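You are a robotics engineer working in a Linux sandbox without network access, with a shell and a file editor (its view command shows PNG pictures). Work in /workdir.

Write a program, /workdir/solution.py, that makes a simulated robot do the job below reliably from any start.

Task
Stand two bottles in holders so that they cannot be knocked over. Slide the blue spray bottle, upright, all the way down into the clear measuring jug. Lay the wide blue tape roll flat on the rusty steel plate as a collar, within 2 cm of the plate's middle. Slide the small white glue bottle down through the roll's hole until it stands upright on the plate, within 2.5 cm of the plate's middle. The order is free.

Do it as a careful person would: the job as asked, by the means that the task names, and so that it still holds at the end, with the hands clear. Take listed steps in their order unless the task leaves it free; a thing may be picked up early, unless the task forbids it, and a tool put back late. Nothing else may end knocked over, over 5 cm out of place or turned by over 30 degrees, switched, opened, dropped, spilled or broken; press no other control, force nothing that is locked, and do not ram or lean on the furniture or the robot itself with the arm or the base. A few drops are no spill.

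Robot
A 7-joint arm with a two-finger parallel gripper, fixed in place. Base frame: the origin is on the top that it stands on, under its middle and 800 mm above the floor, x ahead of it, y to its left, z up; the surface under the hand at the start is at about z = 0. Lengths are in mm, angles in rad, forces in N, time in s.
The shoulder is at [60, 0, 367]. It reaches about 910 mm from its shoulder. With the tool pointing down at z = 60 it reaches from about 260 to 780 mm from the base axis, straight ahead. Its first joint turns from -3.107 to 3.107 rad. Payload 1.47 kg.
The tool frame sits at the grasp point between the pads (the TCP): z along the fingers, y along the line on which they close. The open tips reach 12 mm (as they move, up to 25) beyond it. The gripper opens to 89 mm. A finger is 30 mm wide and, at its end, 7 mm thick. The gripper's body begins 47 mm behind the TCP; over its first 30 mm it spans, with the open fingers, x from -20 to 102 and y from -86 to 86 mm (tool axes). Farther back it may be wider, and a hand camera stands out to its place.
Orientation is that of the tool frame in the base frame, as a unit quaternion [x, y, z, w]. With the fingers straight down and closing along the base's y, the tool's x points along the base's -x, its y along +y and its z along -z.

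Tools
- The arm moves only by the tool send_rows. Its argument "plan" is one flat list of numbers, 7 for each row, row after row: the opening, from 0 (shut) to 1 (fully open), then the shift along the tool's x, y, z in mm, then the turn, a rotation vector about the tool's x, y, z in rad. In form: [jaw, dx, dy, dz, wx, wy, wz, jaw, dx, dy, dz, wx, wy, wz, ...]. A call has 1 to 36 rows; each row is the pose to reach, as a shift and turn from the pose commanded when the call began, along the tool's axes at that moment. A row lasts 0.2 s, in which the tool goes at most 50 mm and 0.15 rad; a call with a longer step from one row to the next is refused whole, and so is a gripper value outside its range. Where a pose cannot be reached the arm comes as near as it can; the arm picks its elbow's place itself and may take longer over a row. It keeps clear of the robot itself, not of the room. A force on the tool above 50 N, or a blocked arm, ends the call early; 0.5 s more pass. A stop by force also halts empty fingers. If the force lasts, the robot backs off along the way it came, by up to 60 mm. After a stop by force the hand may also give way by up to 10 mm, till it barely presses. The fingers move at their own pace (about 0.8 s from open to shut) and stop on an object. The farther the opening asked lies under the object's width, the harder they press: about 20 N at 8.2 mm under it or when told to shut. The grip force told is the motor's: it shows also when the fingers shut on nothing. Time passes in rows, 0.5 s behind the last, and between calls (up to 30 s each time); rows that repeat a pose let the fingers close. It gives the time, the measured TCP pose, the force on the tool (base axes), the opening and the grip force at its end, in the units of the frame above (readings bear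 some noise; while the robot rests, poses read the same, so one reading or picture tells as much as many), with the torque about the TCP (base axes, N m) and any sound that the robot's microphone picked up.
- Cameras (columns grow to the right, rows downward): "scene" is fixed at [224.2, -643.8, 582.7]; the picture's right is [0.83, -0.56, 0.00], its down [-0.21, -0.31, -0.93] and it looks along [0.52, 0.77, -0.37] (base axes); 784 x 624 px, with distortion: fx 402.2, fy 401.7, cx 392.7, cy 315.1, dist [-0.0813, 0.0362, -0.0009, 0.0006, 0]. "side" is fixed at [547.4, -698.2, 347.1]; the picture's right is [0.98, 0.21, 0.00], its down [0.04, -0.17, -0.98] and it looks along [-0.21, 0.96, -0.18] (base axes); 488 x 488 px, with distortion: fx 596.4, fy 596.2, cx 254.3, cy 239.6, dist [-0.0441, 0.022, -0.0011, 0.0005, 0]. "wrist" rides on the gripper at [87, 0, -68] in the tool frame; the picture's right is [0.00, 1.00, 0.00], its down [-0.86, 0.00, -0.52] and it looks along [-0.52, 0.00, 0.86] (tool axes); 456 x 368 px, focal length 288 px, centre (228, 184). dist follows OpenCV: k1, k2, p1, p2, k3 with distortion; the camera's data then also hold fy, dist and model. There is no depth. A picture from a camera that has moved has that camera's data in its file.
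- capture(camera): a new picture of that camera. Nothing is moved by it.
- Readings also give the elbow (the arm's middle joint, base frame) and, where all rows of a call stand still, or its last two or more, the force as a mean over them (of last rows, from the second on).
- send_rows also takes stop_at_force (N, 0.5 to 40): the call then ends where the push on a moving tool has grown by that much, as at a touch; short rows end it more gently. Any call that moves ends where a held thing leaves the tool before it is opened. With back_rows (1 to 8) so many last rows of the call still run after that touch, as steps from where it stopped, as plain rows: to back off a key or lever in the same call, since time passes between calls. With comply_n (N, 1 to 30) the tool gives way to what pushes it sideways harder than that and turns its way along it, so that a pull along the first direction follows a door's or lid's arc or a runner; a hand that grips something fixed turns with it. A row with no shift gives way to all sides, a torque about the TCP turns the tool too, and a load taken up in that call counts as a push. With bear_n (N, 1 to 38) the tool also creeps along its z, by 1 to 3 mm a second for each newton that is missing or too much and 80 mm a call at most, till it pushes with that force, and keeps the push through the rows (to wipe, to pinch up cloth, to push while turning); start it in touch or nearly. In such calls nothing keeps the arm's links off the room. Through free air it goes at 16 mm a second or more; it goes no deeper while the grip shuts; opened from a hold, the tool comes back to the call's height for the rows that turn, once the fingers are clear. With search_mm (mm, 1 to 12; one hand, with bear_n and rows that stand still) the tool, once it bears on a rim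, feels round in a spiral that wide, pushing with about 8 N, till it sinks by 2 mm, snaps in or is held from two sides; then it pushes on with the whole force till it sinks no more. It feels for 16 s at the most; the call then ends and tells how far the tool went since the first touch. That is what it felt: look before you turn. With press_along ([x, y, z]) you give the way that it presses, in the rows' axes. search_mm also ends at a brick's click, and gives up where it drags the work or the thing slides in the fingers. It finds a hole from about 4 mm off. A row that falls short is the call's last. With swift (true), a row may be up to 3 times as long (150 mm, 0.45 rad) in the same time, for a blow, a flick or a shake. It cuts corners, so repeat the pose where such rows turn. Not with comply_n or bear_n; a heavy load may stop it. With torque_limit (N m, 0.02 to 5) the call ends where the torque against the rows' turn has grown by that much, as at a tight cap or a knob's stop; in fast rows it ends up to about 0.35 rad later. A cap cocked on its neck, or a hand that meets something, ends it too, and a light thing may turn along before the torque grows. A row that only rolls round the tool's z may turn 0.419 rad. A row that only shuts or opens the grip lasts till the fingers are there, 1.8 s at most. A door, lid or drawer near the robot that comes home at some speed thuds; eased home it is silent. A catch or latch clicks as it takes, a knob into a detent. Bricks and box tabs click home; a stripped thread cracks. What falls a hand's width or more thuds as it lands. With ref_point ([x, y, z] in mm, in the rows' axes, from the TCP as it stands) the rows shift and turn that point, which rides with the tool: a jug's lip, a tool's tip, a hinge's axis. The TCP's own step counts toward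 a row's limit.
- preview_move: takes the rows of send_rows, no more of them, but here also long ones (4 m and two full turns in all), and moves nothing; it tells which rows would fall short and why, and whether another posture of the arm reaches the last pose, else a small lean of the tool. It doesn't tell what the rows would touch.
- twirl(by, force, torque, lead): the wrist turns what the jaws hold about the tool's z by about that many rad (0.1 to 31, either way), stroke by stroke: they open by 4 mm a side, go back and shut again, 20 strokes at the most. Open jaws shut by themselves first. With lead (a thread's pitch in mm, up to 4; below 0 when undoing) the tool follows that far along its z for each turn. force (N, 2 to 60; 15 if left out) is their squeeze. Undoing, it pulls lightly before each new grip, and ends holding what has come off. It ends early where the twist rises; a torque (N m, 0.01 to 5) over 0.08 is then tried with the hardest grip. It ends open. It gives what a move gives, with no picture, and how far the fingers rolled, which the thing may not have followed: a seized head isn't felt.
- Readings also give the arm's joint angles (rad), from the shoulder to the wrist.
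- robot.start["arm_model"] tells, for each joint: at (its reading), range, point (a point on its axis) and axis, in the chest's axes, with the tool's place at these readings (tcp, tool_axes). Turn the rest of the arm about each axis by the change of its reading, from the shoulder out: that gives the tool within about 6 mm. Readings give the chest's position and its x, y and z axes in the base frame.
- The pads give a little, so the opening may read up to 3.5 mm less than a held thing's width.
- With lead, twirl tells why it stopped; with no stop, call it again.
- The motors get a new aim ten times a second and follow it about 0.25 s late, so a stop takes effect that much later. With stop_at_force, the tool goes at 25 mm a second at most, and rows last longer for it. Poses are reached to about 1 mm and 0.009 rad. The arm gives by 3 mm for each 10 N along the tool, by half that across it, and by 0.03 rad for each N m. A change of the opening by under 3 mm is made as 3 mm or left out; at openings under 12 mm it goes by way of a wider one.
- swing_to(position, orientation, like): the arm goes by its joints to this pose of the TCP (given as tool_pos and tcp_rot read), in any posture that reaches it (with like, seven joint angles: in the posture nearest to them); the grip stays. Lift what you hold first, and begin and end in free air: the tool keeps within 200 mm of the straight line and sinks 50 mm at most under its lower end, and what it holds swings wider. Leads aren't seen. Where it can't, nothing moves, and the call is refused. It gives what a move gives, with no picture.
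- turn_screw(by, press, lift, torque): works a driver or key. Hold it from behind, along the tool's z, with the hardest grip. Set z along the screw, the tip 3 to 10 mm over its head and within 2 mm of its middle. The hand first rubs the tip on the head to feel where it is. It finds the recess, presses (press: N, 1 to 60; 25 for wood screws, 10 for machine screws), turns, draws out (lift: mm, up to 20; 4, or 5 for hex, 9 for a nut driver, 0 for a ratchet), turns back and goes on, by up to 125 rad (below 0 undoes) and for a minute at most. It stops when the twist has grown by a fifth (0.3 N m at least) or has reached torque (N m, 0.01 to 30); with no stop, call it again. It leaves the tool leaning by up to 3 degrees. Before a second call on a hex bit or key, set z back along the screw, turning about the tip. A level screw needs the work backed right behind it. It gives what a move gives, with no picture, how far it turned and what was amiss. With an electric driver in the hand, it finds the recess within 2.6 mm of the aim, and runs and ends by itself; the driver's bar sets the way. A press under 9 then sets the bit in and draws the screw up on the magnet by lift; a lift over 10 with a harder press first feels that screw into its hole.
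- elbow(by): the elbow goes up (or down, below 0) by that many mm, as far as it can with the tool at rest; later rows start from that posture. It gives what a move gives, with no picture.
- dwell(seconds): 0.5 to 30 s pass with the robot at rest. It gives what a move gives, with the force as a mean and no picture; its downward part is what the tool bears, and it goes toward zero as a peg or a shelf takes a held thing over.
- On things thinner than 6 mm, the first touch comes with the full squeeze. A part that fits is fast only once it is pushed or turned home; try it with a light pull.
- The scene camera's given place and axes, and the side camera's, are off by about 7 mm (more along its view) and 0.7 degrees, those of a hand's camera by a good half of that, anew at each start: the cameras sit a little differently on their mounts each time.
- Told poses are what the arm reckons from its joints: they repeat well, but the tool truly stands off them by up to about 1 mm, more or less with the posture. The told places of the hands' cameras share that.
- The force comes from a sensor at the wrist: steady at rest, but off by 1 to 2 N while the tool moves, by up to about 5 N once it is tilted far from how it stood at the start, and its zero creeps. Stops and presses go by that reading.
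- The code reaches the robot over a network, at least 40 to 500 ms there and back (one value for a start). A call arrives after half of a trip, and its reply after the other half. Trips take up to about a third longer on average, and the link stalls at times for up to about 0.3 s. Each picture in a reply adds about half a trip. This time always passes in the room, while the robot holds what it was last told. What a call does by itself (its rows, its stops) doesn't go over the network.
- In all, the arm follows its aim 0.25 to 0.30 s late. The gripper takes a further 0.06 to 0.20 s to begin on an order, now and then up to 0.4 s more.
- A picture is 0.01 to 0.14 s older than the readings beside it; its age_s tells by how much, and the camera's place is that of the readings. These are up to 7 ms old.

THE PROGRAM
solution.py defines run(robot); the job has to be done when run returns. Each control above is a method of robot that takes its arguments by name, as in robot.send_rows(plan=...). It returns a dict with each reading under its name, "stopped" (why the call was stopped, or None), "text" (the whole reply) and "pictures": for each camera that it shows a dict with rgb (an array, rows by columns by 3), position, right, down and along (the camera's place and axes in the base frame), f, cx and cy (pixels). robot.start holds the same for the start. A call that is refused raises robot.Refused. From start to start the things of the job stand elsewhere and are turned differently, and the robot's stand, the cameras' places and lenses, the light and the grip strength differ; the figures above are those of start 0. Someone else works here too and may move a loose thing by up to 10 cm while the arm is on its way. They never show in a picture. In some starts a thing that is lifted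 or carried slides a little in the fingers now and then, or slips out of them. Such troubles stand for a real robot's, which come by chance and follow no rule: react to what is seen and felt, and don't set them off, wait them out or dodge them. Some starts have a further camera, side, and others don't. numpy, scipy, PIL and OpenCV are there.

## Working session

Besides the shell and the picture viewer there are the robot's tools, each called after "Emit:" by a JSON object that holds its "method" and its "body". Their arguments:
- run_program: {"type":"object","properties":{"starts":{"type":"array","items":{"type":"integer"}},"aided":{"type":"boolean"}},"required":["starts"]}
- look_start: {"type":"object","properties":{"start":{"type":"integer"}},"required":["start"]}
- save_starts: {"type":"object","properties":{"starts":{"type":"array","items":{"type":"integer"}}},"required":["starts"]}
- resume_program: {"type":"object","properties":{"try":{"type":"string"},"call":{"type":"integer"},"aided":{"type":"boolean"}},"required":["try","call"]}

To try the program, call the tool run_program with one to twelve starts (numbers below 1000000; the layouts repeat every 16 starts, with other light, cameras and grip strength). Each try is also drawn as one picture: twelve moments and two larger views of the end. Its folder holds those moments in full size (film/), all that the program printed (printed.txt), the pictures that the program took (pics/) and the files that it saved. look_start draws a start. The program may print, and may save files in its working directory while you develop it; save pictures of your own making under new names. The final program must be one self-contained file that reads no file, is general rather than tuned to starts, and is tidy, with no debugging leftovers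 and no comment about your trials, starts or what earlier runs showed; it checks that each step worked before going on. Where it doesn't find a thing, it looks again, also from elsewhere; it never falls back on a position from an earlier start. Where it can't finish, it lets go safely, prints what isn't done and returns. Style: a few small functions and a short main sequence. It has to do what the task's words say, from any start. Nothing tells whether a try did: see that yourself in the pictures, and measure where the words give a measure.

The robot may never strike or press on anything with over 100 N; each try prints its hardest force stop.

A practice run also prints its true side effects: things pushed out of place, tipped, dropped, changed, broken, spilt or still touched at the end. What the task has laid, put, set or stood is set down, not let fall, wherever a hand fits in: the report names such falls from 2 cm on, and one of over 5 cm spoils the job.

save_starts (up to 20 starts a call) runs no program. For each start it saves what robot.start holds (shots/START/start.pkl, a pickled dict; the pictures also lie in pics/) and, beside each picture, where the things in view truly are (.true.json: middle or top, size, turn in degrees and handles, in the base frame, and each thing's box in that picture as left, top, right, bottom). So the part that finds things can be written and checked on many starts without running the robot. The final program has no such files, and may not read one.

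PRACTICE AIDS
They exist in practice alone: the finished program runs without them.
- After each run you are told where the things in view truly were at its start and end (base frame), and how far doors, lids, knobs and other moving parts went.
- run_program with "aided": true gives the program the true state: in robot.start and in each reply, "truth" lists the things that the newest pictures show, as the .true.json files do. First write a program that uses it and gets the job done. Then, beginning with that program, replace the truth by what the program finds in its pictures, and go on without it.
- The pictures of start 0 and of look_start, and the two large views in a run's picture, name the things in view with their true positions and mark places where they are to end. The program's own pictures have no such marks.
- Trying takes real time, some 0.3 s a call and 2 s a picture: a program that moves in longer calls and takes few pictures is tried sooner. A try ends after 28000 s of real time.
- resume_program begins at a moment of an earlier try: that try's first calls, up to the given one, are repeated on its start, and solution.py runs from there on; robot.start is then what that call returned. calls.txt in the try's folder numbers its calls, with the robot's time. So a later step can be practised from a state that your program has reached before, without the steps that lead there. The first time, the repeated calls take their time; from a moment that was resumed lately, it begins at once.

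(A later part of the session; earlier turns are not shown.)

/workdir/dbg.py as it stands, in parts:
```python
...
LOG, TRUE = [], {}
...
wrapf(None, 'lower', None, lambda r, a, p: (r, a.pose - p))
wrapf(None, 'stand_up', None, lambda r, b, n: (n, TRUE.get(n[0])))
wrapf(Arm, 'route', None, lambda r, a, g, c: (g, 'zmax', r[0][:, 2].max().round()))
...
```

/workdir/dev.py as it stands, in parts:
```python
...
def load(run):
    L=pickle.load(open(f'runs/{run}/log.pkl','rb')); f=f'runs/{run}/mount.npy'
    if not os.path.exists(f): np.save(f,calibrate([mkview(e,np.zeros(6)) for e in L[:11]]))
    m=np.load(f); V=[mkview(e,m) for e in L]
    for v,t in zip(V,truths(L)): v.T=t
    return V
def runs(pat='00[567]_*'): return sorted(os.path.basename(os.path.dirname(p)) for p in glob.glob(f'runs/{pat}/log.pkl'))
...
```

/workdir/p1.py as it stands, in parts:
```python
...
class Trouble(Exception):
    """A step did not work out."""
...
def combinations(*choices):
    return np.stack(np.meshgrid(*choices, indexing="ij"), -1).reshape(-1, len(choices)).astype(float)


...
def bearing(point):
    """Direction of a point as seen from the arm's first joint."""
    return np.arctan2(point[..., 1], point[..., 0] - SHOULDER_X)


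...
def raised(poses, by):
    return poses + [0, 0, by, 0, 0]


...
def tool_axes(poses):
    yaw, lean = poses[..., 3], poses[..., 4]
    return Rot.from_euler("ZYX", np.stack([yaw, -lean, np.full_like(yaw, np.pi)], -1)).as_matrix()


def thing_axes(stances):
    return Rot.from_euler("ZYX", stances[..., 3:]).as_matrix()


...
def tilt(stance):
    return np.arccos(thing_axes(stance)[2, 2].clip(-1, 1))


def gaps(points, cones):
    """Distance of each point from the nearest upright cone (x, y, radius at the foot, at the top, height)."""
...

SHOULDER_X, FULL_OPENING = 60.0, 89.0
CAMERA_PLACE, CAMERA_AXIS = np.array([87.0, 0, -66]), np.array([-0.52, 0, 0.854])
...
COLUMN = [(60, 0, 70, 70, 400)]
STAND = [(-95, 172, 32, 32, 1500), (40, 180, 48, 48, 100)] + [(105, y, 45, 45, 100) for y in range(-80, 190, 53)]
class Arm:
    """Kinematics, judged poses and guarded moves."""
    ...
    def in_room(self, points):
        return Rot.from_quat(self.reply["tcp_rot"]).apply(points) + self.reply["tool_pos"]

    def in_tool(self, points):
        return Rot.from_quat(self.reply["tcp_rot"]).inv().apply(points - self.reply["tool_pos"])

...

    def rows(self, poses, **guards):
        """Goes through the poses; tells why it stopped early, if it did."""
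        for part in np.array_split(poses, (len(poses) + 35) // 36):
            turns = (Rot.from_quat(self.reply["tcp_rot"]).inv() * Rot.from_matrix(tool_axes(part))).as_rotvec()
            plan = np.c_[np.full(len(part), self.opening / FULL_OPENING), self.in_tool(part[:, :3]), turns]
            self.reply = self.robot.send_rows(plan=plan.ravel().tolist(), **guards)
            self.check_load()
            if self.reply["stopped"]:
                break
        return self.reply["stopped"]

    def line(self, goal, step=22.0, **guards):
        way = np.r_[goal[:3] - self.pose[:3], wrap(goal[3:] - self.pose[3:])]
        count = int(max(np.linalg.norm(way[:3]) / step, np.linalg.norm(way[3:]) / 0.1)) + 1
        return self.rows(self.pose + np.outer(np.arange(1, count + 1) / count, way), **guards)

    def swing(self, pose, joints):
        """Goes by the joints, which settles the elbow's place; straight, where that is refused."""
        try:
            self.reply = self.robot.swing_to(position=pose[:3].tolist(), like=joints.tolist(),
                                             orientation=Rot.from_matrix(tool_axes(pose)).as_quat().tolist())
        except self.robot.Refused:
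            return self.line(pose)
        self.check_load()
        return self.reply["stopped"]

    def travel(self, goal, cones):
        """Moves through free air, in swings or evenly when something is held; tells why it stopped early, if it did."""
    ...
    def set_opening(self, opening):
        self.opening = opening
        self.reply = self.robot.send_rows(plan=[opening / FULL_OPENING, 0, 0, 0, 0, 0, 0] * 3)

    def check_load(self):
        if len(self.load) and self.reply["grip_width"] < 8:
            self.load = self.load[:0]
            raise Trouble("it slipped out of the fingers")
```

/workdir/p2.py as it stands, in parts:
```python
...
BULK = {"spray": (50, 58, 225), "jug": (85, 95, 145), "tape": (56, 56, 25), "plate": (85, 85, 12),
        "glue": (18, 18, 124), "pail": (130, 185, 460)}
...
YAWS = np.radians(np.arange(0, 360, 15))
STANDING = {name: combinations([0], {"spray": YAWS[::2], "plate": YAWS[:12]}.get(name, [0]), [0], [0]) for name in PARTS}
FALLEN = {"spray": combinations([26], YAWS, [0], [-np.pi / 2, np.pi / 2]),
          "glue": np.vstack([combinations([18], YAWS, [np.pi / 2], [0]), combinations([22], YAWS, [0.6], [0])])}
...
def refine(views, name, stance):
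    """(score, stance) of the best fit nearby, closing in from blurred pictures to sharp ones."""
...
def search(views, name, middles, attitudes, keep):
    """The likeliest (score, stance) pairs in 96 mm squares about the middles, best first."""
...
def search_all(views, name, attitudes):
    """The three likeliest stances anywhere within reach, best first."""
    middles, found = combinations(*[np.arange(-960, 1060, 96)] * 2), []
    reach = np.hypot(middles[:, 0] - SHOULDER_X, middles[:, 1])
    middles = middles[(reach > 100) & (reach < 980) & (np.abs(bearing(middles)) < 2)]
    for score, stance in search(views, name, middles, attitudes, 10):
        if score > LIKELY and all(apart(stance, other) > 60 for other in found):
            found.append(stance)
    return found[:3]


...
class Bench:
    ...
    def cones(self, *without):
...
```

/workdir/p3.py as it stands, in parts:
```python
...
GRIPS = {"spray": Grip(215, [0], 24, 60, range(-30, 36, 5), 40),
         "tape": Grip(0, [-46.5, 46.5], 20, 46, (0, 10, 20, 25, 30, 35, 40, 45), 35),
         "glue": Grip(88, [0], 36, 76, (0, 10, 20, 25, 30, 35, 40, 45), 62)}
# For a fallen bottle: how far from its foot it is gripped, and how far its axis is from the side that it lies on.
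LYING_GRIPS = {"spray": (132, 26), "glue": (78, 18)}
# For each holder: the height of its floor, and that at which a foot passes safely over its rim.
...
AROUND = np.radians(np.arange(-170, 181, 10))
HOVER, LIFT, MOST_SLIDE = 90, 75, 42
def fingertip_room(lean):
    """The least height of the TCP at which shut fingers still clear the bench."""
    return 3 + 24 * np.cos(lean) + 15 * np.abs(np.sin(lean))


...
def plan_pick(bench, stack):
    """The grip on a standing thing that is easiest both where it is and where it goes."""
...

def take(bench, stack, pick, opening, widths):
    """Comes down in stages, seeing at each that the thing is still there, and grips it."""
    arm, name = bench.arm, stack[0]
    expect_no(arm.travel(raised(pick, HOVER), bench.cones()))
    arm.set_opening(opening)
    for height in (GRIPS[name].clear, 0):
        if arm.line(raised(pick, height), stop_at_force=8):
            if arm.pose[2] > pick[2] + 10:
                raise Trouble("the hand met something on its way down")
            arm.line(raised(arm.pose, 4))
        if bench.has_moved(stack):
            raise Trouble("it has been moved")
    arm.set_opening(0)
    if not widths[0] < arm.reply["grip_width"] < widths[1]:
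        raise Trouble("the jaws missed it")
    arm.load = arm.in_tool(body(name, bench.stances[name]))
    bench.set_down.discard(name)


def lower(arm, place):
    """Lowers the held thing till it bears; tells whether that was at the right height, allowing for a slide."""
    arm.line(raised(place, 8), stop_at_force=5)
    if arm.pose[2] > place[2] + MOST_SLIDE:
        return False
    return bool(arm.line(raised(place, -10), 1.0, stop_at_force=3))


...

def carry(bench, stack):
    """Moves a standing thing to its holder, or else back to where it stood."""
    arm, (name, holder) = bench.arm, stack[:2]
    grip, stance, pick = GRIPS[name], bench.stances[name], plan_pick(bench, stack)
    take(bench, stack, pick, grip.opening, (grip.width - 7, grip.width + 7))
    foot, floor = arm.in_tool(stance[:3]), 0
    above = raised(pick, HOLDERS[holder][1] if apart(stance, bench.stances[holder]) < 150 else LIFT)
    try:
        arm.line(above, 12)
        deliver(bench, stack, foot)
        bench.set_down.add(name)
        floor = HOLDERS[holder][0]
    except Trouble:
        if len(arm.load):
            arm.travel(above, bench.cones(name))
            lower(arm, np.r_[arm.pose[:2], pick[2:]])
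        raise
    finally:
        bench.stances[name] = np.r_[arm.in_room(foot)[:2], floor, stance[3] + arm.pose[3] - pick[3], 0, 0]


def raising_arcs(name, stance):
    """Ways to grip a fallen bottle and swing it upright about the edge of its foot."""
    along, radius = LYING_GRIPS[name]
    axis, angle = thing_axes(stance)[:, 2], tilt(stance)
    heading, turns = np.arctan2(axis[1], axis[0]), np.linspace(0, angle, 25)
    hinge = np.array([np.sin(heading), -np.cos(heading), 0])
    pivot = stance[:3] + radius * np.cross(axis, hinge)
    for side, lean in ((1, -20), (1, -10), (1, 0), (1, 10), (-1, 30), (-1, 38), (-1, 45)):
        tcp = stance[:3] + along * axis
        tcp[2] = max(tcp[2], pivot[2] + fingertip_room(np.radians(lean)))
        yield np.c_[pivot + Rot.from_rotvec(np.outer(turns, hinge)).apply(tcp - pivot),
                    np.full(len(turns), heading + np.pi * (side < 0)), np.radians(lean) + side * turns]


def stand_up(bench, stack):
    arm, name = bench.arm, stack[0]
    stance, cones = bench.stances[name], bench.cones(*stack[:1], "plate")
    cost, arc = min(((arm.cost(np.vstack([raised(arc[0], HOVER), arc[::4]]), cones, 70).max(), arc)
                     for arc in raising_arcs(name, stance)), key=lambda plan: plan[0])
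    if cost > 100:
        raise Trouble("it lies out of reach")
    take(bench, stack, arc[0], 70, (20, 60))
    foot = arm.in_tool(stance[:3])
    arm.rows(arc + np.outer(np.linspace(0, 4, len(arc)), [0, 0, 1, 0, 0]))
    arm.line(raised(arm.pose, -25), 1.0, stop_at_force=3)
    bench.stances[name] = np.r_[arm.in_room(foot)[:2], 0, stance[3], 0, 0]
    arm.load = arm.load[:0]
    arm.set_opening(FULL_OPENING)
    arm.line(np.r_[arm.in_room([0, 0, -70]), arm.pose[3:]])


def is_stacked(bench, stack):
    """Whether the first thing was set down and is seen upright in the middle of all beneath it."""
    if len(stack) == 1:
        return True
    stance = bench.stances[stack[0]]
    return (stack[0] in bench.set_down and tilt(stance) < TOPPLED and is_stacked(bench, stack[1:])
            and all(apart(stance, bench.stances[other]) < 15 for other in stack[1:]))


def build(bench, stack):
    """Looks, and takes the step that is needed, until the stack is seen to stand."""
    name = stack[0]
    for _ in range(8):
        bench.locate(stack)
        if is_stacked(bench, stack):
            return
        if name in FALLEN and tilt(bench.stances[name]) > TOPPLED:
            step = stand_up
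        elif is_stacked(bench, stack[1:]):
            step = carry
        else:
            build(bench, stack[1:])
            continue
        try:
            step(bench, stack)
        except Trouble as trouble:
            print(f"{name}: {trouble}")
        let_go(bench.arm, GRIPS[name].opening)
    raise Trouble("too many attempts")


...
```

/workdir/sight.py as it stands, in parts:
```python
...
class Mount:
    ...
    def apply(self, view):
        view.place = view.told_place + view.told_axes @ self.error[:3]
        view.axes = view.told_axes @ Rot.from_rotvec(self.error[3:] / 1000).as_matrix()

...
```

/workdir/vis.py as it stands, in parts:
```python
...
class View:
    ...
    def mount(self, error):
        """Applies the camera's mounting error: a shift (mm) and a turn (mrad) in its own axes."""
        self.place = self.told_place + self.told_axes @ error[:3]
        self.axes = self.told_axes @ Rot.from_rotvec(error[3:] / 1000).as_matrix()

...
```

View /workdir/v/a.png

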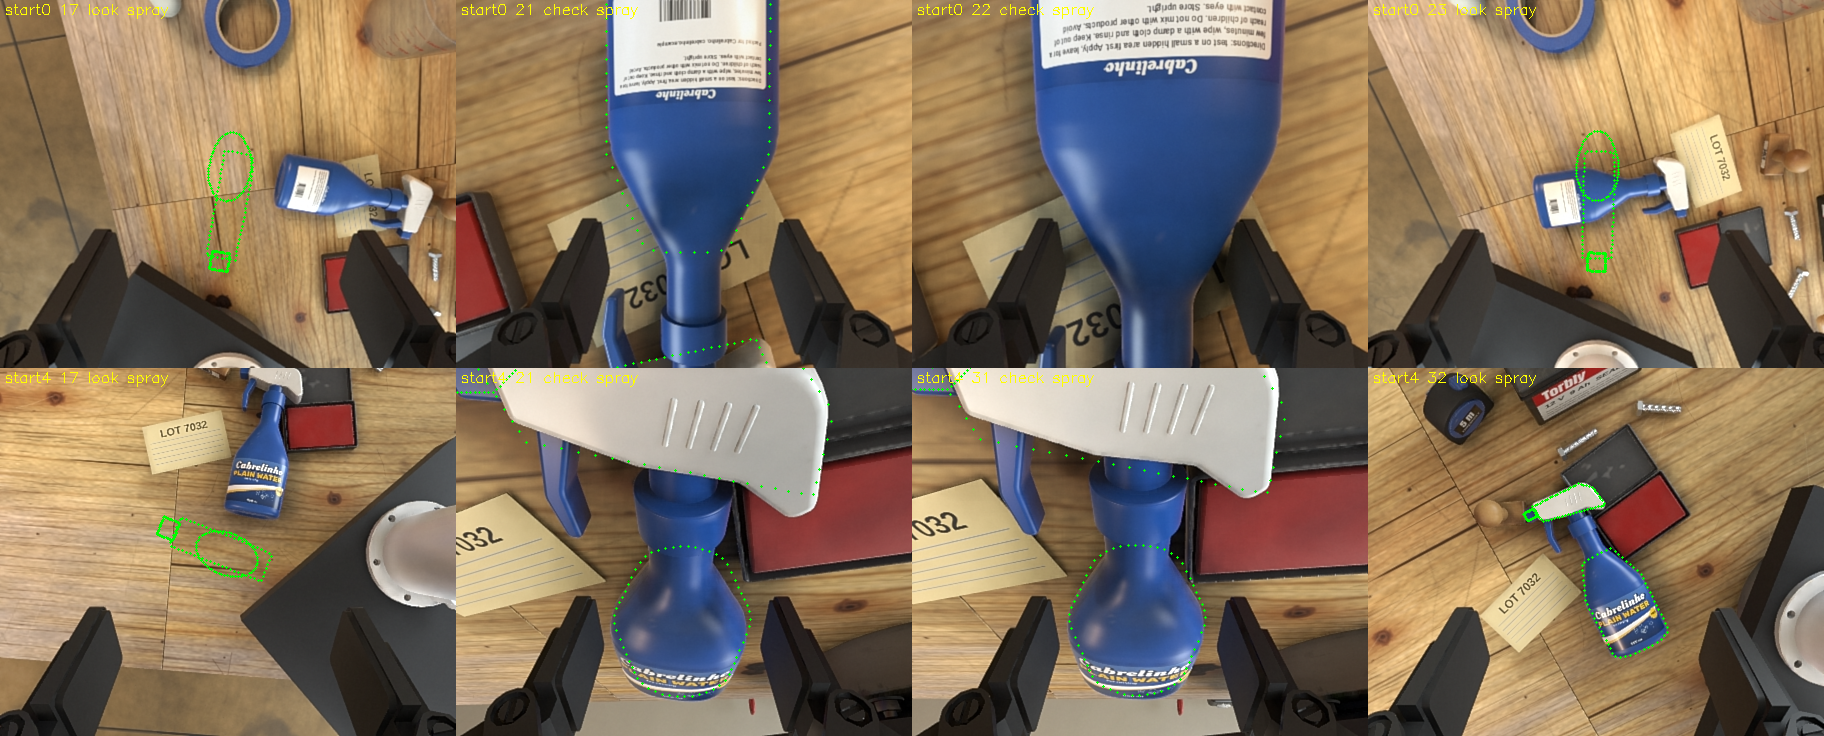

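```bash
cd /workdir && python - <<'EOF'
def sub(f,a,b):
    s=open(f).read(); assert s.count(a)==1,(f,a,s.count(a)); open(f,'w').write(s.replace(a,b))
s=open('p1.py').read()
a=s.index('    def rows('); b=s.index('    def swing(')
s=s[:a]+'''    def line(self, goal, step=22.0, **guards):
        """Goes straight to the pose; tells why it stopped early, if it did."""
        for _ in range(5):
            turn = Rot.from_quat(self.reply["tcp_rot"]).inv() * Rot.from_matrix(tool_axes(goal))
            way = np.r_[self.in_tool(goal[:3]), turn.as_rotvec()]
            count = int(max(np.linalg.norm(way[:3]) / step, turn.magnitude() / 0.1)) + 1
            plan = [(self.opening / FULL_OPENING, *way * (row + 1) / count) for row in range(min(count, MOST_ROWS))]
            self.reply = self.robot.send_rows(plan=np.ravel(plan).tolist(), **guards)
            self.check_load()
            if self.reply["stopped"] or count <= MOST_ROWS:
                break
        return self.reply["stopped"]

'''+s[b:]
s=s.replace('SHOULDER_X, FULL_OPENING = 60.0, 89.0','SHOULDER_X, FULL_OPENING, MOST_ROWS = 60.0, 89.0, 36')
open('p1.py','w').write(s)
sub('p2.py','combinations([26], YAWS, [0], [-np.pi / 2, np.pi / 2])','combinations([29], YAWS, [0], [-1.65, 1.65])')
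s=open('p3.py').read()
a=s.index('def raising_arcs('); b=s.index('def is_stacked(')
s=s[:a]+'''def raising_arcs(name, stance):
    """Ways to grip a fallen bottle and tip it upright about the edge of its foot, swivelling it on the way."""
    grip, axis, share = LYING_GRIPS[name], thing_axes(stance)[:, 2], np.linspace(0, 1, 9)
    heading, tipping = np.arctan2(axis[1], axis[0]), share * tilt(stance)
    hinge = np.array([np.sin(heading), -np.cos(heading), 0])
    pivot = np.maximum(stance[:3] + grip.radius * np.cross(axis, hinge), [-np.inf, -np.inf, 0])
    for side, lean, swivel in combinations([-1, 1], np.radians(np.arange(-30, 51, 10)), AROUND[2::3]):
        tcp = stance[:3] + grip.along * axis
        tcp[2] = max(tcp[2], fingertip_room(lean))
        turns = Rot.from_rotvec(np.outer(share ** 2, [0, 0, swivel])) * Rot.from_rotvec(np.outer(tipping, hinge))
        if -1 < lean + side * tipping[-1] < 1.7:
            yield np.c_[pivot + turns.apply(tcp - pivot), heading + np.pi * (side < 0) + share ** 2 * swivel,
                        lean + side * tipping]


def stand_up(bench, stack):
    arm, name = bench.arm, stack[0]
    grip, stance = LYING_GRIPS[name], bench.stances[name]
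    arcs = np.array(list(raising_arcs(name, stance)))
    poses = np.concatenate([raised(arcs[:, :1], HOVER), arcs[:, ::2], raised(arcs[:, -1:], HOVER)], 1)
    cost = arm.cost(np.vstack(poses), bench.cones(name, "plate"), grip.opening).reshape(len(arcs), -1).max(1)
    cost += np.ptp(arcs[..., 3], axis=1) + np.abs(arcs[:, 0, 4])
    if cost.min() > 100:
        raise Trouble("it lies out of reach")
    arc = arcs[cost.argmin()]
    take(bench, stack, arc[0], grip)
    foot = arm.in_tool(stance[:3])
    for pose in arc[1:]:
        arm.line(raised(pose, 4))
    arm.line(raised(arm.pose, -25), 1.0, stop_at_force=3)
    bench.stances[name] = np.r_[arm.in_room(foot)[:2], 0, stance[3] + arc[-1, 3] - arc[0, 3], 0, 0]
    arm.load = arm.load[:0]
    arm.set_opening(grip.opening)
    arm.line(np.r_[arm.in_room([0, 0, -75]), arm.pose[3:]])


'''+s[b:]
open('p3.py','w').write(s)
sub('p3.py','''# For a fallen bottle: how far from its foot it is gripped, and how far its axis is from the side that it lies on.
LYING_GRIPS = {"spray": (132, 26), "glue": (78, 18)}''','''# The same for a fallen bottle: how far from its foot it is gripped, and how far its axis is from the side it lies on.
LyingGrip = namedtuple("LyingGrip", "along radius width opening clear")
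LYING_GRIPS = {"spray": LyingGrip(150, 26, 25, 46, 40), "glue": LyingGrip(72, 18, 36, 70, 45)}''')
sub('p3.py','def take(bench, stack, pick, opening, widths):','def take(bench, stack, pick, grip):')
sub('p3.py','''    arm.set_opening(opening)
    for height in (GRIPS[name].clear, 0):''','''    arm.set_opening(grip.opening)
    for height in (grip.clear, 0):''')
sub('p3.py','if not widths[0] < arm.reply["grip_width"] < widths[1]:','if abs(arm.reply["grip_width"] - grip.width) > 8:')
sub('p3.py','take(bench, stack, pick, grip.opening, (grip.width - 7, grip.width + 7))','take(bench, stack, pick, grip)')
sub('knock.py','take(bench, stack, pick, grip.opening, (grip.width - 7, grip.width + 7))','take(bench, stack, pick, grip)')
EOF
cat > c7.py <<'EOF'
from dev import *
st=pickle.load(open('shots/0/start.pkl','rb')); arm=Arm(types.SimpleNamespace(start=st))
for name in ('spray','glue'):
  print(name)
  for reach in (220,320,450,600,720):
    row=[]
    for h in np.radians(np.arange(0,181,45)):
        b=.4; foot=np.array([60+reach*np.cos(b),reach*np.sin(b)])
        stance=np.r_[foot,29,b+h+np.pi/2,0,1.65] if name=='spray' else np.r_[foot,18,b+h,np.pi/2,0]
        arcs=np.array(list(raising_arcs(name,stance))); poses=np.concatenate([raised(arcs[:,:1],HOVER),arcs[:,::2],raised(arcs[:,-1:],HOVER)],1)
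        cost=arm.cost(np.vstack(poses),[],60).reshape(len(arcs),-1).max(1)+np.ptp(arcs[...,3],axis=1)+np.abs(arcs[:,0,4]); a=arcs[cost.argmin()]
        row.append(f'{cost.min():5.1f} ({np.degrees(a[0,4]):3.0f}>{np.degrees(a[-1,4]):3.0f} s{np.degrees(a[-1,3]-a[0,3]):4.0f})')
    print(reach,*row)
EOF
export OMP_NUM_THREADS=1 OPENBLAS_NUM_THREADS=1; time python c7.py; cat loop.out; ls tr*.txt
```

```text
spray
220   4.9 (-30> 65 s 120)   2.6 (-20> 75 s  30)   9.7 ( 50>-45 s   0) 182.5 ( 40>-55 s -90) 498.9 (  0> 95 s   0)
320   3.0 (-30> 65 s  60)   2.2 (-30> 65 s  30)   1.4 (  0> 95 s   0)  16.8 (  0> 95 s   0) 259.3 (  0> 95 s   0)
450   2.6 (-20> 75 s  60)   1.6 (  0> 95 s  30)   0.6 (  0> 95 s   0)   1.2 (  0> 95 s -30)   3.5 (  0> 95 s -60)
600 134.7 (  0> 95 s -30)   1.4 (  0> 95 s  30)   0.8 (-10> 85 s   0)   1.7 (  0> 95 s -60)   4.0 ( 40>-55 s -90)
720 233.7 (  0> 95 s   0) 203.8 (  0> 95 s   0) 123.0 (  0> 95 s -30)   3.4 (-30> 65 s -90)   6.1 (-30> 65 s 180)
glue
220   5.0 ( 50>-40 s  90)   3.3 ( 40>-50 s  30)   6.6 (  0> 90 s   0)  58.3 ( 50>-40 s -30) 385.0 (  0> 90 s   0)
320   3.4 (-30> 60 s  90)   2.3 ( 40>-50 s   0)   1.9 (-30> 60 s   0)   2.2 (  0> 90 s   0)   3.0 (  0> 90 s   0)
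450   2.9 (-30> 60 s  60)   1.7 ( 40>-50 s   0)   0.8 (-10> 80 s   0)   1.3 (-30> 60 s   0)   3.0 ( 40>-50 s   0)
600   2.7 (-10> 80 s  30)   1.5 (-10> 80 s  30)   0.9 (-20> 70 s   0)   1.9 (-10> 80 s -60)   3.8 ( 40>-50 s -90)
720 171.0 (  0> 90 s   0) 154.8 (  0> 90 s   0) 108.0 (  0> 90 s -30)   3.7 ( 50>-40 s -90)   6.4 ( 50>-40 s 180)
tr3.txt
tr4.txt
real	0m9.354s
user	0m6.502s
sys	0m0.079s
```

```bash
cd /workdir && python - <<'EOF'
def sub(f,a,b):
    s=open(f).read(); assert s.count(a)==1,(f,a,s.count(a)); open(f,'w').write(s.replace(a,b))
sub('p3.py','''def stand_up(bench, stack):
    arm, name = bench.arm, stack[0]
    grip, stance = LYING_GRIPS[name], bench.stances[name]
    arcs = np.array(list(raising_arcs(name, stance)))
    poses = np.concatenate([raised(arcs[:, :1], HOVER), arcs[:, ::2], raised(arcs[:, -1:], HOVER)], 1)
    cost = arm.cost(np.vstack(poses), bench.cones(name, "plate"), grip.opening).reshape(len(arcs), -1).max(1)
    cost += np.ptp(arcs[..., 3], axis=1) + np.abs(arcs[:, 0, 4])
    if cost.min() > 100:
        raise Trouble("it lies out of reach")
    arc = arcs[cost.argmin()]
''','''def plan_raising(bench, name):
    arcs = np.array(list(raising_arcs(name, bench.stances[name])))
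    poses = np.concatenate([raised(arcs[:, :1], HOVER), arcs[:, ::2], raised(arcs[:, -1:], HOVER)], 1)
    cost = bench.arm.cost(np.vstack(poses), bench.cones(name, "plate"), LYING_GRIPS[name].opening)
    cost = cost.reshape(len(arcs), -1).max(1) + np.ptp(arcs[..., 3], axis=1) + np.abs(arcs[:, 0, 4])
    if cost.min() > 100:
        raise Trouble("it lies out of reach")
    return arcs[cost.argmin()]


def stand_up(bench, stack, arc):
    arm, name = bench.arm, stack[0]
    grip, stance = LYING_GRIPS[name], bench.stances[name]
''')
sub('p3.py','def carry(bench, stack):','def carry(bench, stack, pick):')
sub('p3.py','grip, stance, pick = GRIPS[name], bench.stances[name], plan_pick(bench, stack)','grip, stance = GRIPS[name], bench.stances[name]')
sub('p3.py','step = stand_up','step, plan = stand_up, plan_raising(bench, name)')
sub('p3.py','step = carry','step, plan = carry, plan_pick(bench, stack)')
sub('p3.py','step(bench, stack)','step(bench, stack, plan)')
sub('dbg.py',"lambda r, b, n: (n, TRUE.get(n[0])))","lambda r, b, n, a: (n, a[0], a[-1], TRUE.get(n[0])))")
EOF
cat > knock.py <<'EOF'


# ======== development: lets the first carry of each bottle end in a fall
_carry, KNOCKED = carry, set()
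def carry(bench, stack, pick):
    name, arm = stack[0], bench.arm
    if name == "tape" or name in KNOCKED: return _carry(bench, stack, pick)
    grip, stance = GRIPS[name], bench.stances[name]
    take(bench, stack, pick, grip)
    KNOCKED.add(name); foot = arm.in_tool(stance[:3])
    rng = np.random.default_rng(int(abs(bench.mount[3]) * 1e4) + len(name))
    H = BULK[name][2]; best = None; cones = bench.cones(name) + COLUMN + STAND
    out = bench.stances["glue"][:2] + bench.stances["plate"][:2] - bench.stances["jug"][:2] - bench.stances["pail"][:2]; out /= np.linalg.norm(out)
    for k in range(60):
        spot = stance[:3] + rng.uniform(0.1, 0.6) * (bench.stances[stack[1]][:3] - stance[:3]) * [1, 1, 0]
        h = stance[3] + rng.choice([1, -1]) * np.pi / 2 if name == "spray" else rng.uniform(-np.pi, np.pi)
        d = np.array([np.cos(h), np.sin(h), 0]); pts = spot + np.outer(np.linspace(0, H + 40, 6), d) + [0, 0, 10]
        g = min(gaps(pts, cones).min() - 30 * (name == "spray"), 25) - 100 * max(0, d[:2] @ out - 0.3) * (name == "glue")
        if best is None or g > best[0]: best = g, d, spot
    _, d, spot = best; r = 26 if name == "spray" else 18; ang = 0.5 if name == "spray" else 0.42
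    place = pick + np.r_[spot - stance[:3], 0, 0]
    try:
        arm.line(raised(pick, 50), 12); arm.travel(raised(place, 50), bench.cones(name)); lower(arm, place)
    finally: bench.stances[name] = np.r_[arm.in_room(foot)[:2], 0, stance[3:]]
    R = Rot.from_quat(arm.reply["tcp_rot"]); ax = R.inv().apply(np.cross([0, 0, 1], d)); piv = arm.in_tool(spot + r * d)
    up = R.inv().apply([0, 0, 3.0]); plan = []
    for a in np.linspace(0, ang, 9)[1:]: plan += [0, *(piv - Rot.from_rotvec(a * ax).apply(piv) + up), *(a * ax)]
    arm.reply = arm.robot.send_rows(plan=plan); arm.load = arm.load[:0]
    arm.set_opening(FULL_OPENING)
    up = Rot.from_quat(arm.reply["tcp_rot"]).inv().apply([0, 0, 30.0]); plan = []
    for k in range(1, 7): plan += [1, *(k * up), *(-ang * ax * max(0, k - 2) / 4)]
    arm.reply = arm.robot.send_rows(plan=plan)
    raise Trouble("knocked on purpose")
EOF
cat p1.py p2.py p3.py knock.py dbg.py > solution.py; python -c "import solution"
```

```text
(no output)
```

Emit:
{"method": "run_program", "body": {"starts": [0,1,4,7], "aided": true}}

```text
start 0: the program ran to its end; ended at 129 s after 69 calls; force stops 0; side effects: sprayer is still touched; picture: runs/010_start0/film.png
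truly, at the start (base frame, mm): spray bottle middle [315.0, 193.0, 112.0], turned 27.0 degrees; measuring jug middle [614.0, 112.0, 73.0], turned -85.0 degrees; masking tape middle [486.0, 291.0, 13.0], turned -53.0 degrees; steel plate middle [542.0, 542.0, 6.0], turned -170.0 degrees; glue bottle middle [443.0, 392.0, 62.0], turned 155.0 degrees; spray bottle trigger middle [287.0, 179.0, 180.0], turned to -0.0 degrees (shut 0.0, open 20.0); lot card middle [385.0, 39.0, 1.0], turned -118.0 degrees; rubber stamp middle [453.0, -71.0, 39.0], turned -157.0 degrees; ink pad middle [297.0, -113.0, 8.0], turned -135.0 degrees
truly, at the end (base frame, mm): spray bottle middle [315.0, 192.0, 112.0], turned 27.0 degrees; measuring jug middle [614.0, 112.0, 73.0], turned -85.0 degrees; masking tape middle [486.0, 291.0, 13.0], turned -53.0 degrees; steel plate middle [542.0, 542.0, 6.0], turned -170.0 degrees; glue bottle middle [443.0, 392.0, 62.0], turned 155.0 degrees; spray bottle trigger middle [288.0, 178.0, 180.0], turned to -0.0 degrees (shut 0.0, open 20.0); lot card middle [385.0, 39.0, 1.0], turned -118.0 degrees; rubber stamp middle [453.0, -71.0, 39.0], turned -157.0 degrees; ink pad middle [297.0, -113.0, 8.0], turned -135.0 degrees; bolt middle [385.0, -187.0, 9.0], turned -130.0 degrees
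truly, parts that move: spray bottle trigger turns from 0 (shut) to 20 (open) degrees: -0 at the start, -0 to -0 on the way, -0 at the end; pail handle turns from 0 (shut) to 237 (open) degrees: -0 at the start, -0 to -0 on the way, -0 at the end
Traceback (most recent call last):
  File "solution.py", line 868, in run
    try: _run(Proxy(robot))
         ~~~~^^^^^^^^^^^^^^
  File "solution.py", line 771, in run
    build(bench, stack)
    ~~~~~^^^^^^^^^^^^^^
  File "solution.py", line 759, in build
    step(bench, stack, plan)
    ~~~~^^^^^^^^^^^^^^^^^^^^
  File "solution.py", line 788, in carry
    out = bench.stances["glue"][:2] + bench.stances["plate"][:2] - bench.stances["jug"][:2] - bench.stances["pail"][:2]; out /= np.linalg.norm(out)
                                                                                              ~~~~~~~~~~~~~^^^^^^^^
KeyError: 'pail'

start 1: the program ran to its end; ended at 147 s after 70 calls; force stops 0; side effects: sprayer is still touched; picture: runs/010_start1/film.png
truly, at the start (base frame, mm): spray bottle middle [246.0, 149.0, 112.0], turned -9.0 degrees; measuring jug middle [648.0, 34.0, 73.0], turned -79.0 degrees; masking tape middle [821.0, 203.0, 13.0], turned 11.0 degrees; steel plate middle [596.0, 441.0, 6.0], turned 113.0 degrees; glue bottle middle [327.0, 233.0, 62.0], turned -125.0 degrees; spray bottle trigger middle [216.0, 154.0, 180.0], turned to -0.0 degrees (shut 0.0, open 20.0); lot card middle [385.0, 39.0, 1.0], turned -118.0 degrees
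truly, at the end (base frame, mm): spray bottle middle [246.0, 149.0, 112.0], turned -9.0 degrees; measuring jug middle [648.0, 34.0, 73.0], turned -79.0 degrees; masking tape middle [821.0, 203.0, 13.0], turned 11.0 degrees; steel plate middle [596.0, 441.0, 6.0], turned 113.0 degrees; glue bottle middle [327.0, 233.0, 62.0], turned -125.0 degrees; spray bottle trigger middle [216.0, 154.0, 180.0], turned to -0.0 degrees (shut 0.0, open 20.0); lot card middle [385.0, 39.0, 1.0], turned -118.0 degrees; ink pad middle [297.0, -113.0, 8.0], turned -135.0 degrees; rubber stamp middle [453.0, -71.0, 39.0], turned -157.0 degrees; bolt middle [385.0, -187.0, 9.0], turned -130.0 degrees
truly, parts that move: spray bottle trigger turns from 0 (shut) to 20 (open) degrees: -0 at the start, -0 to -0 on the way, -0 at the end
Traceback (most recent call last):
  File "solution.py", line 868, in run
    try: _run(Proxy(robot))
         ~~~~^^^^^^^^^^^^^^
  File "solution.py", line 771, in run
    build(bench, stack)
    ~~~~~^^^^^^^^^^^^^^
  File "solution.py", line 759, in build
    step(bench, stack, plan)
    ~~~~^^^^^^^^^^^^^^^^^^^^
  File "solution.py", line 788, in carry
    out = bench.stances["glue"][:2] + bench.stances["plate"][:2] - bench.stances["jug"][:2] - bench.stances["pail"][:2]; out /= np.linalg.norm(out)
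                                                                                              ~~~~~~~~~~~~~^^^^^^^^
KeyError: 'pail'

start 4: the program ran to its end; ended at 134 s after 70 calls; force stops 0; side effects: sprayer is still touched; picture: runs/010_start4/film.png
truly, at the start (base frame, mm): spray bottle middle [218.0, 179.0, 112.0], turned -152.0 degrees; measuring jug middle [675.0, 99.0, 73.0], turned -70.0 degrees; masking tape middle [808.0, 361.0, 13.0], turned -7.0 degrees; steel plate middle [649.0, 573.0, 6.0], turned -46.0 degrees; glue bottle middle [469.0, 564.0, 62.0], turned 140.0 degrees; spray bottle trigger middle [245.0, 194.0, 180.0], turned to -0.0 degrees (shut 0.0, open 20.0); lot card middle [385.0, 110.0, 1.0], turned -118.0 degrees
truly, at the end (base frame, mm): spray bottle middle [218.0, 179.0, 112.0], turned -152.0 degrees; measuring jug middle [675.0, 99.0, 73.0], turned -70.0 degrees; masking tape middle [808.0, 361.0, 13.0], turned -7.0 degrees; steel plate middle [649.0, 573.0, 6.0], turned -46.0 degrees; glue bottle middle [469.0, 564.0, 62.0], turned 140.0 degrees; spray bottle trigger middle [245.0, 194.0, 180.0], turned to -0.0 degrees (shut 0.0, open 20.0); lot card middle [385.0, 110.0, 1.0], turned -118.0 degrees; ink pad middle [297.0, -42.0, 8.0], turned -135.0 degrees; rubber stamp middle [453.0, 0.0, 39.0], turned -157.0 degrees; bolt middle [385.0, -117.0, 9.0], turned -130.0 degrees; bolt middle [301.0, -187.0, 9.0], turned -165.0 degrees
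truly, parts that move: spray bottle trigger turns from 0 (shut) to 20 (open) degrees: -0 at the start, -0 to -0 on the way, -0 at the end
Traceback (most recent call last):
  File "solution.py", line 868, in run
    try: _run(Proxy(robot))
         ~~~~^^^^^^^^^^^^^^
  File "solution.py", line 771, in run
    build(bench, stack)
    ~~~~~^^^^^^^^^^^^^^
  File "solution.py", line 759, in build
    step(bench, stack, plan)
    ~~~~^^^^^^^^^^^^^^^^^^^^
  File "solution.py", line 788, in carry
    out = bench.stances["glue"][:2] + bench.stances["plate"][:2] - bench.stances["jug"][:2] - bench.stances["pail"][:2]; out /= np.linalg.norm(out)
                                                                                              ~~~~~~~~~~~~~^^^^^^^^
KeyError: 'pail'

start 7: the program ran to its end; ended at 132 s after 67 calls; force stops 0; side effects: sprayer is still touched; picture: runs/010_start7/film.png
truly, at the start (base frame, mm): spray bottle middle [351.0, 308.0, 112.0], turned -155.0 degrees; measuring jug middle [620.0, 41.0, 73.0], turned 133.0 degrees; masking tape middle [672.0, 321.0, 13.0], turned -1.0 degrees; steel plate middle [588.0, 648.0, 6.0], turned 41.0 degrees; glue bottle middle [336.0, 467.0, 62.0], turned 42.0 degrees; spray bottle trigger middle [379.0, 321.0, 180.0], turned to -0.0 degrees (shut 0.0, open 20.0)
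truly, at the end (base frame, mm): spray bottle middle [351.0, 308.0, 112.0], turned -155.0 degrees; measuring jug middle [620.0, 41.0, 73.0], turned 133.0 degrees; masking tape middle [672.0, 321.0, 13.0], turned -1.0 degrees; steel plate middle [588.0, 648.0, 6.0], turned 41.0 degrees; glue bottle middle [336.0, 467.0, 62.0], turned 42.0 degrees; spray bottle trigger middle [379.0, 321.0, 180.0], turned to -0.0 degrees (shut 0.0, open 20.0); lot card middle [421.0, 74.0, 1.0], turned -118.0 degrees; rubber stamp middle [488.0, -35.0, 39.0], turned -157.0 degrees; ink pad middle [332.0, -78.0, 8.0], turned -135.0 degrees
truly, parts that move: spray bottle trigger turns from 0 (shut) to 20 (open) degrees: -0 at the start, -0 to -0 on the way, -0 at the end
Traceback (most recent call last):
  File "solution.py", line 868, in run
    try: _run(Proxy(robot))
         ~~~~^^^^^^^^^^^^^^
  File "solution.py", line 771, in run
    build(bench, stack)
    ~~~~~^^^^^^^^^^^^^^
  File "solution.py", line 759, in build
    step(bench, stack, plan)
    ~~~~^^^^^^^^^^^^^^^^^^^^
  File "solution.py", line 788, in carry
    out = bench.stances["glue"][:2] + bench.stances["plate"][:2] - bench.stances["jug"][:2] - bench.stances["pail"][:2]; out /= np.linalg.norm(out)
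                                                                                              ~~~~~~~~~~~~~^^^^^^^^
KeyError: 'pail'
```

```bash
cd /workdir && grep -h "^survey" runs/008*/dbg.txt runs/009*/dbg.txt runs/010*/dbg.txt | grep -o "'pail'[^)]*)\|^survey" | tr '\n' ' '; cat > c8.py <<'EOF'
from dev import *
G=combinations(*[np.arange(-960,1060,96)]*2); r=np.hypot(G[:,0]-60,G[:,1]); G=G[(r>100)&(r<980)&(np.abs(bearing(G))<2)]
for r in runs('00[67]*')+runs('010*0'):
    V=load(r); S=V[:11]; T=V[-1].T.get('pail'); F=search(S,'pail',G,STANDING['pail'],10)
    print(r[4:],np.round([f[0] for f in F[:3]],2),F[0][1][:2].round(), None if T is None else (T[:3].round(),np.hypot(T[0]-60,T[1]).round(),refine(S,'pail',T)[0].round(2)))
EOF
export OMP_NUM_THREADS=1 OPENBLAS_NUM_THREADS=1; python c8.py
```

```text
survey survey 'pail': array([-3.5, -1.9,  0. ]) survey survey survey 'pail': array([0.1, 1. , 0. ]) survey 'pail': array([0.3, 0.8, 0. ]) survey survey survey 'pail': '', 'tape': array([-0.8,  0.8,  0. ]) survey survey survey survey survey start1 [0.09 0.09 0.08] [838. 389.] (array([901., 585.,   0.]), np.float64(1024.0), np.float64(0.44))
start4 [0.07 0.07 0.07] [787. 553.] (array([901., 656.,   0.]), np.float64(1067.0), np.float64(0.41))
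start5 [0.44 0.12 0.06] [1048. -173.] (array([1050., -174.,    0.]), np.float64(1005.0), np.float64(0.44))
start6 [0.5  0.5  0.48] [ 584. -123.] (array([ 585., -123.,    0.]), np.float64(539.0), np.float64(0.49))
start7 [0.06 0.06 0.06] [881. 434.] (array([936., 620.,   0.]), np.float64(1073.0), np.float64(0.41))
start8 [0.46 0.46 0.46] [ 583. -122.] (array([ 585., -123.,    0.]), np.float64(539.0), np.float64(0.46))
start10 [0.08 0.07 0.07] [879. 551.] (array([901., 585.,   0.]), np.float64(1024.0), np.float64(0.23))
start11 [0.39 0.39 0.39] [757. 512.] (array([759., 514.,   0.]), np.float64(868.0), np.float64(0.39))
start12 [0.08 0.08 0.07] [164. -69.] (array([901., 585.,   0.]), np.float64(1024.0), np.float64(0.24))
start13 [0.13 0.07 0.06] [843. 618.] (array([865., 620.,   0.]), np.float64(1016.0), np.float64(0.23))
start14 [0.09 0.08 0.06] [891. 526.] (array([901., 585.,   0.]), np.float64(1024.0), np.float64(0.27))
start15 [0.07 0.07 0.06] [238.  16.] (array([936., 620.,   0.]), np.float64(1073.0), np.float64(0.22))
start2 [0.33 0.09 0.08] [859. 547.] (array([865., 549.,   0.]), np.float64(974.0), np.float64(0.33))
start21 [0.26 0.1  0.07] [1044. -172.] (array([1050., -174.,    0.]), np.float64(1005.0), np.float64(0.27))
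start3 [0.39 0.39 0.35] [825. 509.] (array([830., 514.,   0.]), np.float64(926.0), np.float64(0.39))
start6 [0.39 0.39 0.1 ] [ 585. -121.] (array([ 585., -123.,    0.]), np.float64(539.0), np.float64(0.39))
start8 [0.36 0.29 0.1 ] [ 585. -122.] (array([ 585., -123.,    0.]), np.float64(539.0), np.float64(0.36))
start9 [0.08 0.07 0.07] [861. 512.] (array([901., 585.,   0.]), np.float64(1024.0), np.float64(0.27))
start0 [0.08 0.08 0.06] [184. -38.] None
```

```bash
cd /workdir && python - <<'EOF'
def sub(f,a,b):
    s=open(f).read(); assert s.count(a)==1,(f,a,s.count(a)); open(f,'w').write(s.replace(a,b))
sub('p2.py','np.arange(-960, 1060, 96)','np.arange(-1152, 1250, 96)')
sub('p2.py','(reach < 980)','(reach < 950 + BULK[name][1])')
EOF
cat p1.py p2.py p3.py knock.py dbg.py > solution.py; python -c "import solution"; cat ev4.txt ev5.txt | grep -v '^\[' | awk 'NR%3!=0' | cut -c1-230
```

```text
plate 0.632 0.048
   s +[.46 .54] -[.48] s~ +[.34 .51] -[.5] l +[.53 .59] -[.5] l~ +[.4  .53] -[.53] c +[.37 .52] -[.32] c~ +[.15 .37] -[.42] o +[.43 .58] -[.49] o~ +[.37 .54] -[.48] b +[.52 .59] -[.47] b~ +[.4  .53] -[.5]
jug 0.208 0.094
   s +[.37 .45] -[.25] s~ +[.23 .44] -[.29] l +[.47 .56] -[.25] l~ +[.3  .51] -[.35] c +[.44 .5 ] -[.2] c~ +[.08 .44] -[.34] o +[.38 .54] -[.24] o~ +[.19 .45] -[.35] b +[.54 .57] -[.36] b~ +[.24 .36] -[.32]
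glue 0.161 0.093
   s +[.5  .55] -[.33] s~ +[.36 .6 ] -[.38] l +[.52 .63] -[.41] l~ +[.32 .64] -[.49] o +[.41 .62] -[.37] o~ +[.14 .62] -[.54] b +[.58 .63] -[.32] b~ +[.47 .62] -[.52]
spray 0.131 0.06
   s +[.4  .51] -[.18] s~ +[.36 .43] -[.2] l +[.48 .53] -[.18] l~ +[.36 .47] -[.29] o +[.34 .52] -[.25] o~ +[.16 .42] -[.39] b +[.49 .54] -[.37] b~ +[.3  .42] -[.35]
plate 0.21 0.1
   s +[.37 .45] -[.29] s~ +[.29 .44] -[.28] l +[.46 .53] -[.33] l~ +[.43 .53] -[.34] c +[.35 .47] -[.24] c~ +[.16 .46] -[.3] o +[.43 .51] -[.36] o~ +[.37 .51] -[.33] b +[.5  .51] -[.36] b~ +[.5  .55] -[.37]
jug 0.139 0.114
   s +[.35 .44] -[.23] s~ +[.2  .38] -[.24] l +[.41 .52] -[.29] l~ +[.31 .5 ] -[.32] c +[.42 .5 ] -[.14] c~ +[.36 .48] -[.25] o +[.38 .5 ] -[.23] o~ +[.24 .49] -[.24] b +[.49 .54] -[.15] b~ +[.32 .57] -[.22]
glue 0.171 0.062
   s +[.5  .56] -[.37] s~ +[.43 .63] -[.46] l +[.52 .66] -[.49] l~ +[.37 .69] -[.56] o +[.46 .65] -[.3] o~ +[.14 .66] -[.5] b +[.54 .69] -[.39] b~ +[.13 .69] -[.49]
spray 0.116 0.067
   s +[.38 .49] -[.18] s~ +[.34 .44] -[.19] l +[.48 .53] -[.19] l~ +[.31 .5 ] -[.25] o +[.31 .52] -[.24] o~ +[.24 .45] -[.34] b +[.48 .53] -[.27] b~ +[.35 .48] -[.35]
```

Emit:
{"method": "run_program", "body": {"starts": [0,1,4,7], "aided": true}}

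```text
start 0: the program ran to its end; ended at 578 s after 363 calls; force stops 0; side effects: white bottle tipped; white bottle was dropped, not set down; glue bottle was let fall 5 cm into its place; picture: runs/011_start0/film.png
truly, at the start (base frame, mm): spray bottle middle [315.0, 193.0, 112.0], turned 27.0 degrees; measuring jug middle [614.0, 112.0, 73.0], turned -85.0 degrees; masking tape middle [486.0, 291.0, 13.0], turned -53.0 degrees; steel plate middle [542.0, 542.0, 6.0], turned -170.0 degrees; glue bottle middle [443.0, 392.0, 62.0], turned 155.0 degrees; spray bottle trigger middle [287.0, 179.0, 180.0], turned to -0.0 degrees (shut 0.0, open 20.0); lot card middle [385.0, 39.0, 1.0], turned -118.0 degrees; rubber stamp middle [453.0, -71.0, 39.0], turned -157.0 degrees; ink pad middle [297.0, -113.0, 8.0], turned -135.0 degrees
truly, at the end (base frame, mm): spray bottle middle [605.0, 124.0, 116.0], turned 13.0 degrees; measuring jug middle [614.0, 112.0, 73.0], turned -85.0 degrees; masking tape middle [543.0, 539.0, 25.0], turned 9.0 degrees; steel plate middle [542.0, 542.0, 6.0], turned -170.0 degrees; glue bottle middle [510.0, 364.0, 18.0], turned -141.0 degrees; spray bottle trigger middle [575.0, 117.0, 184.0], turned to -0.0 degrees (shut 0.0, open 20.0); rubber stamp middle [453.0, -71.0, 39.0], turned -157.0 degrees; tape measure middle [530.0, -177.0, 33.0], turned -115.0 degrees; lot card middle [385.0, 39.0, 1.0], turned -118.0 degrees
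truly, parts that move: spray bottle trigger turns from 0 (shut) to 20 (open) degrees: -0 at the start, -0 to -0 on the way, -0 at the end; pail handle turns from 0 (shut) to 237 (open) degrees: -0 at the start, -0 to -0 on the way, -0 at the end
spray: it slipped out of the fingers
glue: knocked on purpose
glue: it has been moved
glue: it has been moved
glue: it has been moved
glue: it has been moved
glue: it has been moved
glue: it has been moved
glue: it has been moved
Not done: glue to tape (too many attempts)

start 1: the program ran to its end; ended at 752 s after 407 calls; force stops 0; side effects: none; picture: runs/011_start1/film.png
truly, at the start (base frame, mm): spray bottle middle [246.0, 149.0, 112.0], turned -9.0 degrees; measuring jug middle [648.0, 34.0, 73.0], turned -79.0 degrees; masking tape middle [821.0, 203.0, 13.0], turned 11.0 degrees; steel plate middle [596.0, 441.0, 6.0], turned 113.0 degrees; glue bottle middle [327.0, 233.0, 62.0], turned -125.0 degrees; spray bottle trigger middle [216.0, 154.0, 180.0], turned to -0.0 degrees (shut 0.0, open 20.0); lot card middle [385.0, 39.0, 1.0], turned -118.0 degrees
truly, at the end (base frame, mm): spray bottle middle [634.0, 47.0, 116.0], turned 5.0 degrees; measuring jug middle [648.0, 34.0, 73.0], turned -79.0 degrees; masking tape middle [596.0, 442.0, 25.0], turned -22.0 degrees; steel plate middle [596.0, 441.0, 6.0], turned 113.0 degrees; glue bottle middle [595.0, 441.0, 74.0], turned 43.0 degrees; spray bottle trigger middle [604.0, 45.0, 184.0], turned to -0.0 degrees (shut 0.0, open 20.0); tape measure middle [530.0, -177.0, 33.0], turned -115.0 degrees; rubber stamp middle [453.0, -71.0, 39.0], turned -156.0 degrees; yellow charging connector middle [614.0, -274.0, 17.0],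 turned -135.0 degrees
truly, parts that move: spray bottle trigger turns from 0 (shut) to 20 (open) degrees: -0 at the start, -0 to -0 on the way, -0 at the end; pail handle turns from 0 (shut) to 237 (open) degrees: -0 at the start, -0 to -0 on the way, -0 at the end; front green latch turns from 0 (shut) to 180 (open) degrees: -0 at the start, -0 to -0 on the way, -0 at the end
spray: knocked on purpose
tape: it has been moved
glue: knocked on purpose
glue: it slipped out of the fingers
glue: it slipped out of the fingers
Done.

start 4: the program ran to its end; ended at 1006 s after 613 calls; force stops 0; side effects: none; picture: runs/011_start4/film.png
truly, at the start (base frame, mm): spray bottle middle [218.0, 179.0, 112.0], turned -152.0 degrees; measuring jug middle [675.0, 99.0, 73.0], turned -70.0 degrees; masking tape middle [808.0, 361.0, 13.0], turned -7.0 degrees; steel plate middle [649.0, 573.0, 6.0], turned -46.0 degrees; glue bottle middle [469.0, 564.0, 62.0], turned 140.0 degrees; spray bottle trigger middle [245.0, 194.0, 180.0], turned to -0.0 degrees (shut 0.0, open 20.0); lot card middle [385.0, 110.0, 1.0], turned -118.0 degrees
truly, at the end (base frame, mm): spray bottle middle [204.0, 343.0, 22.0], turned -154.0 degrees; measuring jug middle [675.0, 99.0, 73.0], turned -70.0 degrees; masking tape middle [649.0, 571.0, 25.0], turned 7.0 degrees; steel plate middle [649.0, 573.0, 6.0], turned -46.0 degrees; glue bottle middle [649.0, 571.0, 74.0], turned -166.0 degrees; spray bottle trigger middle [202.0, 417.0, 15.0], turned to -0.0 degrees (shut 0.0, open 20.0); lot card middle [385.0, 110.0, 1.0], turned -118.0 degrees; ink pad middle [297.0, -42.0, 8.0], turned -135.0 degrees
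truly, parts that move: spray bottle trigger turns from 0 (shut) to 20 (open) degrees: -0 at the start, -0 to -0 on the way, -0 at the end; pail handle turns from 0 (shut) to 237 (open) degrees: -0 at the start, -0 to -0 on the way, -0 at the end; front green latch turns from 0 (shut) to 180 (open) degrees: -0 at the start, -0 to -0 on the way, -0 at the end
spray: knocked on purpose
spray: the jaws missed it
spray: the jaws missed it
spray: the jaws missed it
spray: the jaws missed it
spray: the jaws missed it
spray: the jaws missed it
spray: the jaws missed it
glue: knocked on purpose
spray: the jaws missed it
spray: the jaws missed it
spray: the jaws missed it
spray: the jaws missed it
spray: the jaws missed it
spray: the jaws missed it
spray: the jaws missed it
spray: the jaws missed it
Not done: spray to jug (too many attempts)

start 7: the program ran to its end; ended at 581 s after 326 calls; force stops 0; side effects: none; picture: runs/011_start7/film.png
truly, at the start (base frame, mm): spray bottle middle [351.0, 308.0, 112.0], turned -155.0 degrees; measuring jug middle [620.0, 41.0, 73.0], turned 133.0 degrees; masking tape middle [672.0, 321.0, 13.0], turned -1.0 degrees; steel plate middle [588.0, 648.0, 6.0], turned 41.0 degrees; glue bottle middle [336.0, 467.0, 62.0], turned 42.0 degrees; spray bottle trigger middle [379.0, 321.0, 180.0], turned to -0.0 degrees (shut 0.0, open 20.0)
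truly, at the end (base frame, mm): spray bottle middle [625.0, 30.0, 116.0], turned 13.0 degrees; measuring jug middle [620.0, 41.0, 73.0], turned 133.0 degrees; masking tape middle [589.0, 646.0, 25.0], turned -10.0 degrees; steel plate middle [588.0, 648.0, 6.0], turned 41.0 degrees; glue bottle middle [590.0, 646.0, 74.0], turned -146.0 degrees; spray bottle trigger middle [595.0, 23.0, 184.0], turned to -0.0 degrees (shut 0.0, open 20.0); rubber stamp middle [488.0, -35.0, 39.0], turned -157.0 degrees; lot card middle [421.0, 74.0, 1.0], turned -118.0 degrees; tape measure middle [566.0, -141.0, 33.0], turned -115.0 degrees; bolt middle [421.0, -152.0, 9.0], turned -130.0 degrees; ink pad middle [332.0, -78.0, 8.0], turned -135.0 degrees; motorcycle battery middle [453.0, -240.0, 61.0], turned -135.0 degrees
truly, parts that move: spray bottle trigger turns from 0 (shut) to 20 (open) degrees: -0 at the start, -0 to -0 on the way, -0 at the end; pail handle turns from 0 (shut) to 237 (open) degrees: -0 at the start, -0 to -0 on the way, -0 at the end
spray: knocked on purpose
glue: knocked on purpose
Done.
```

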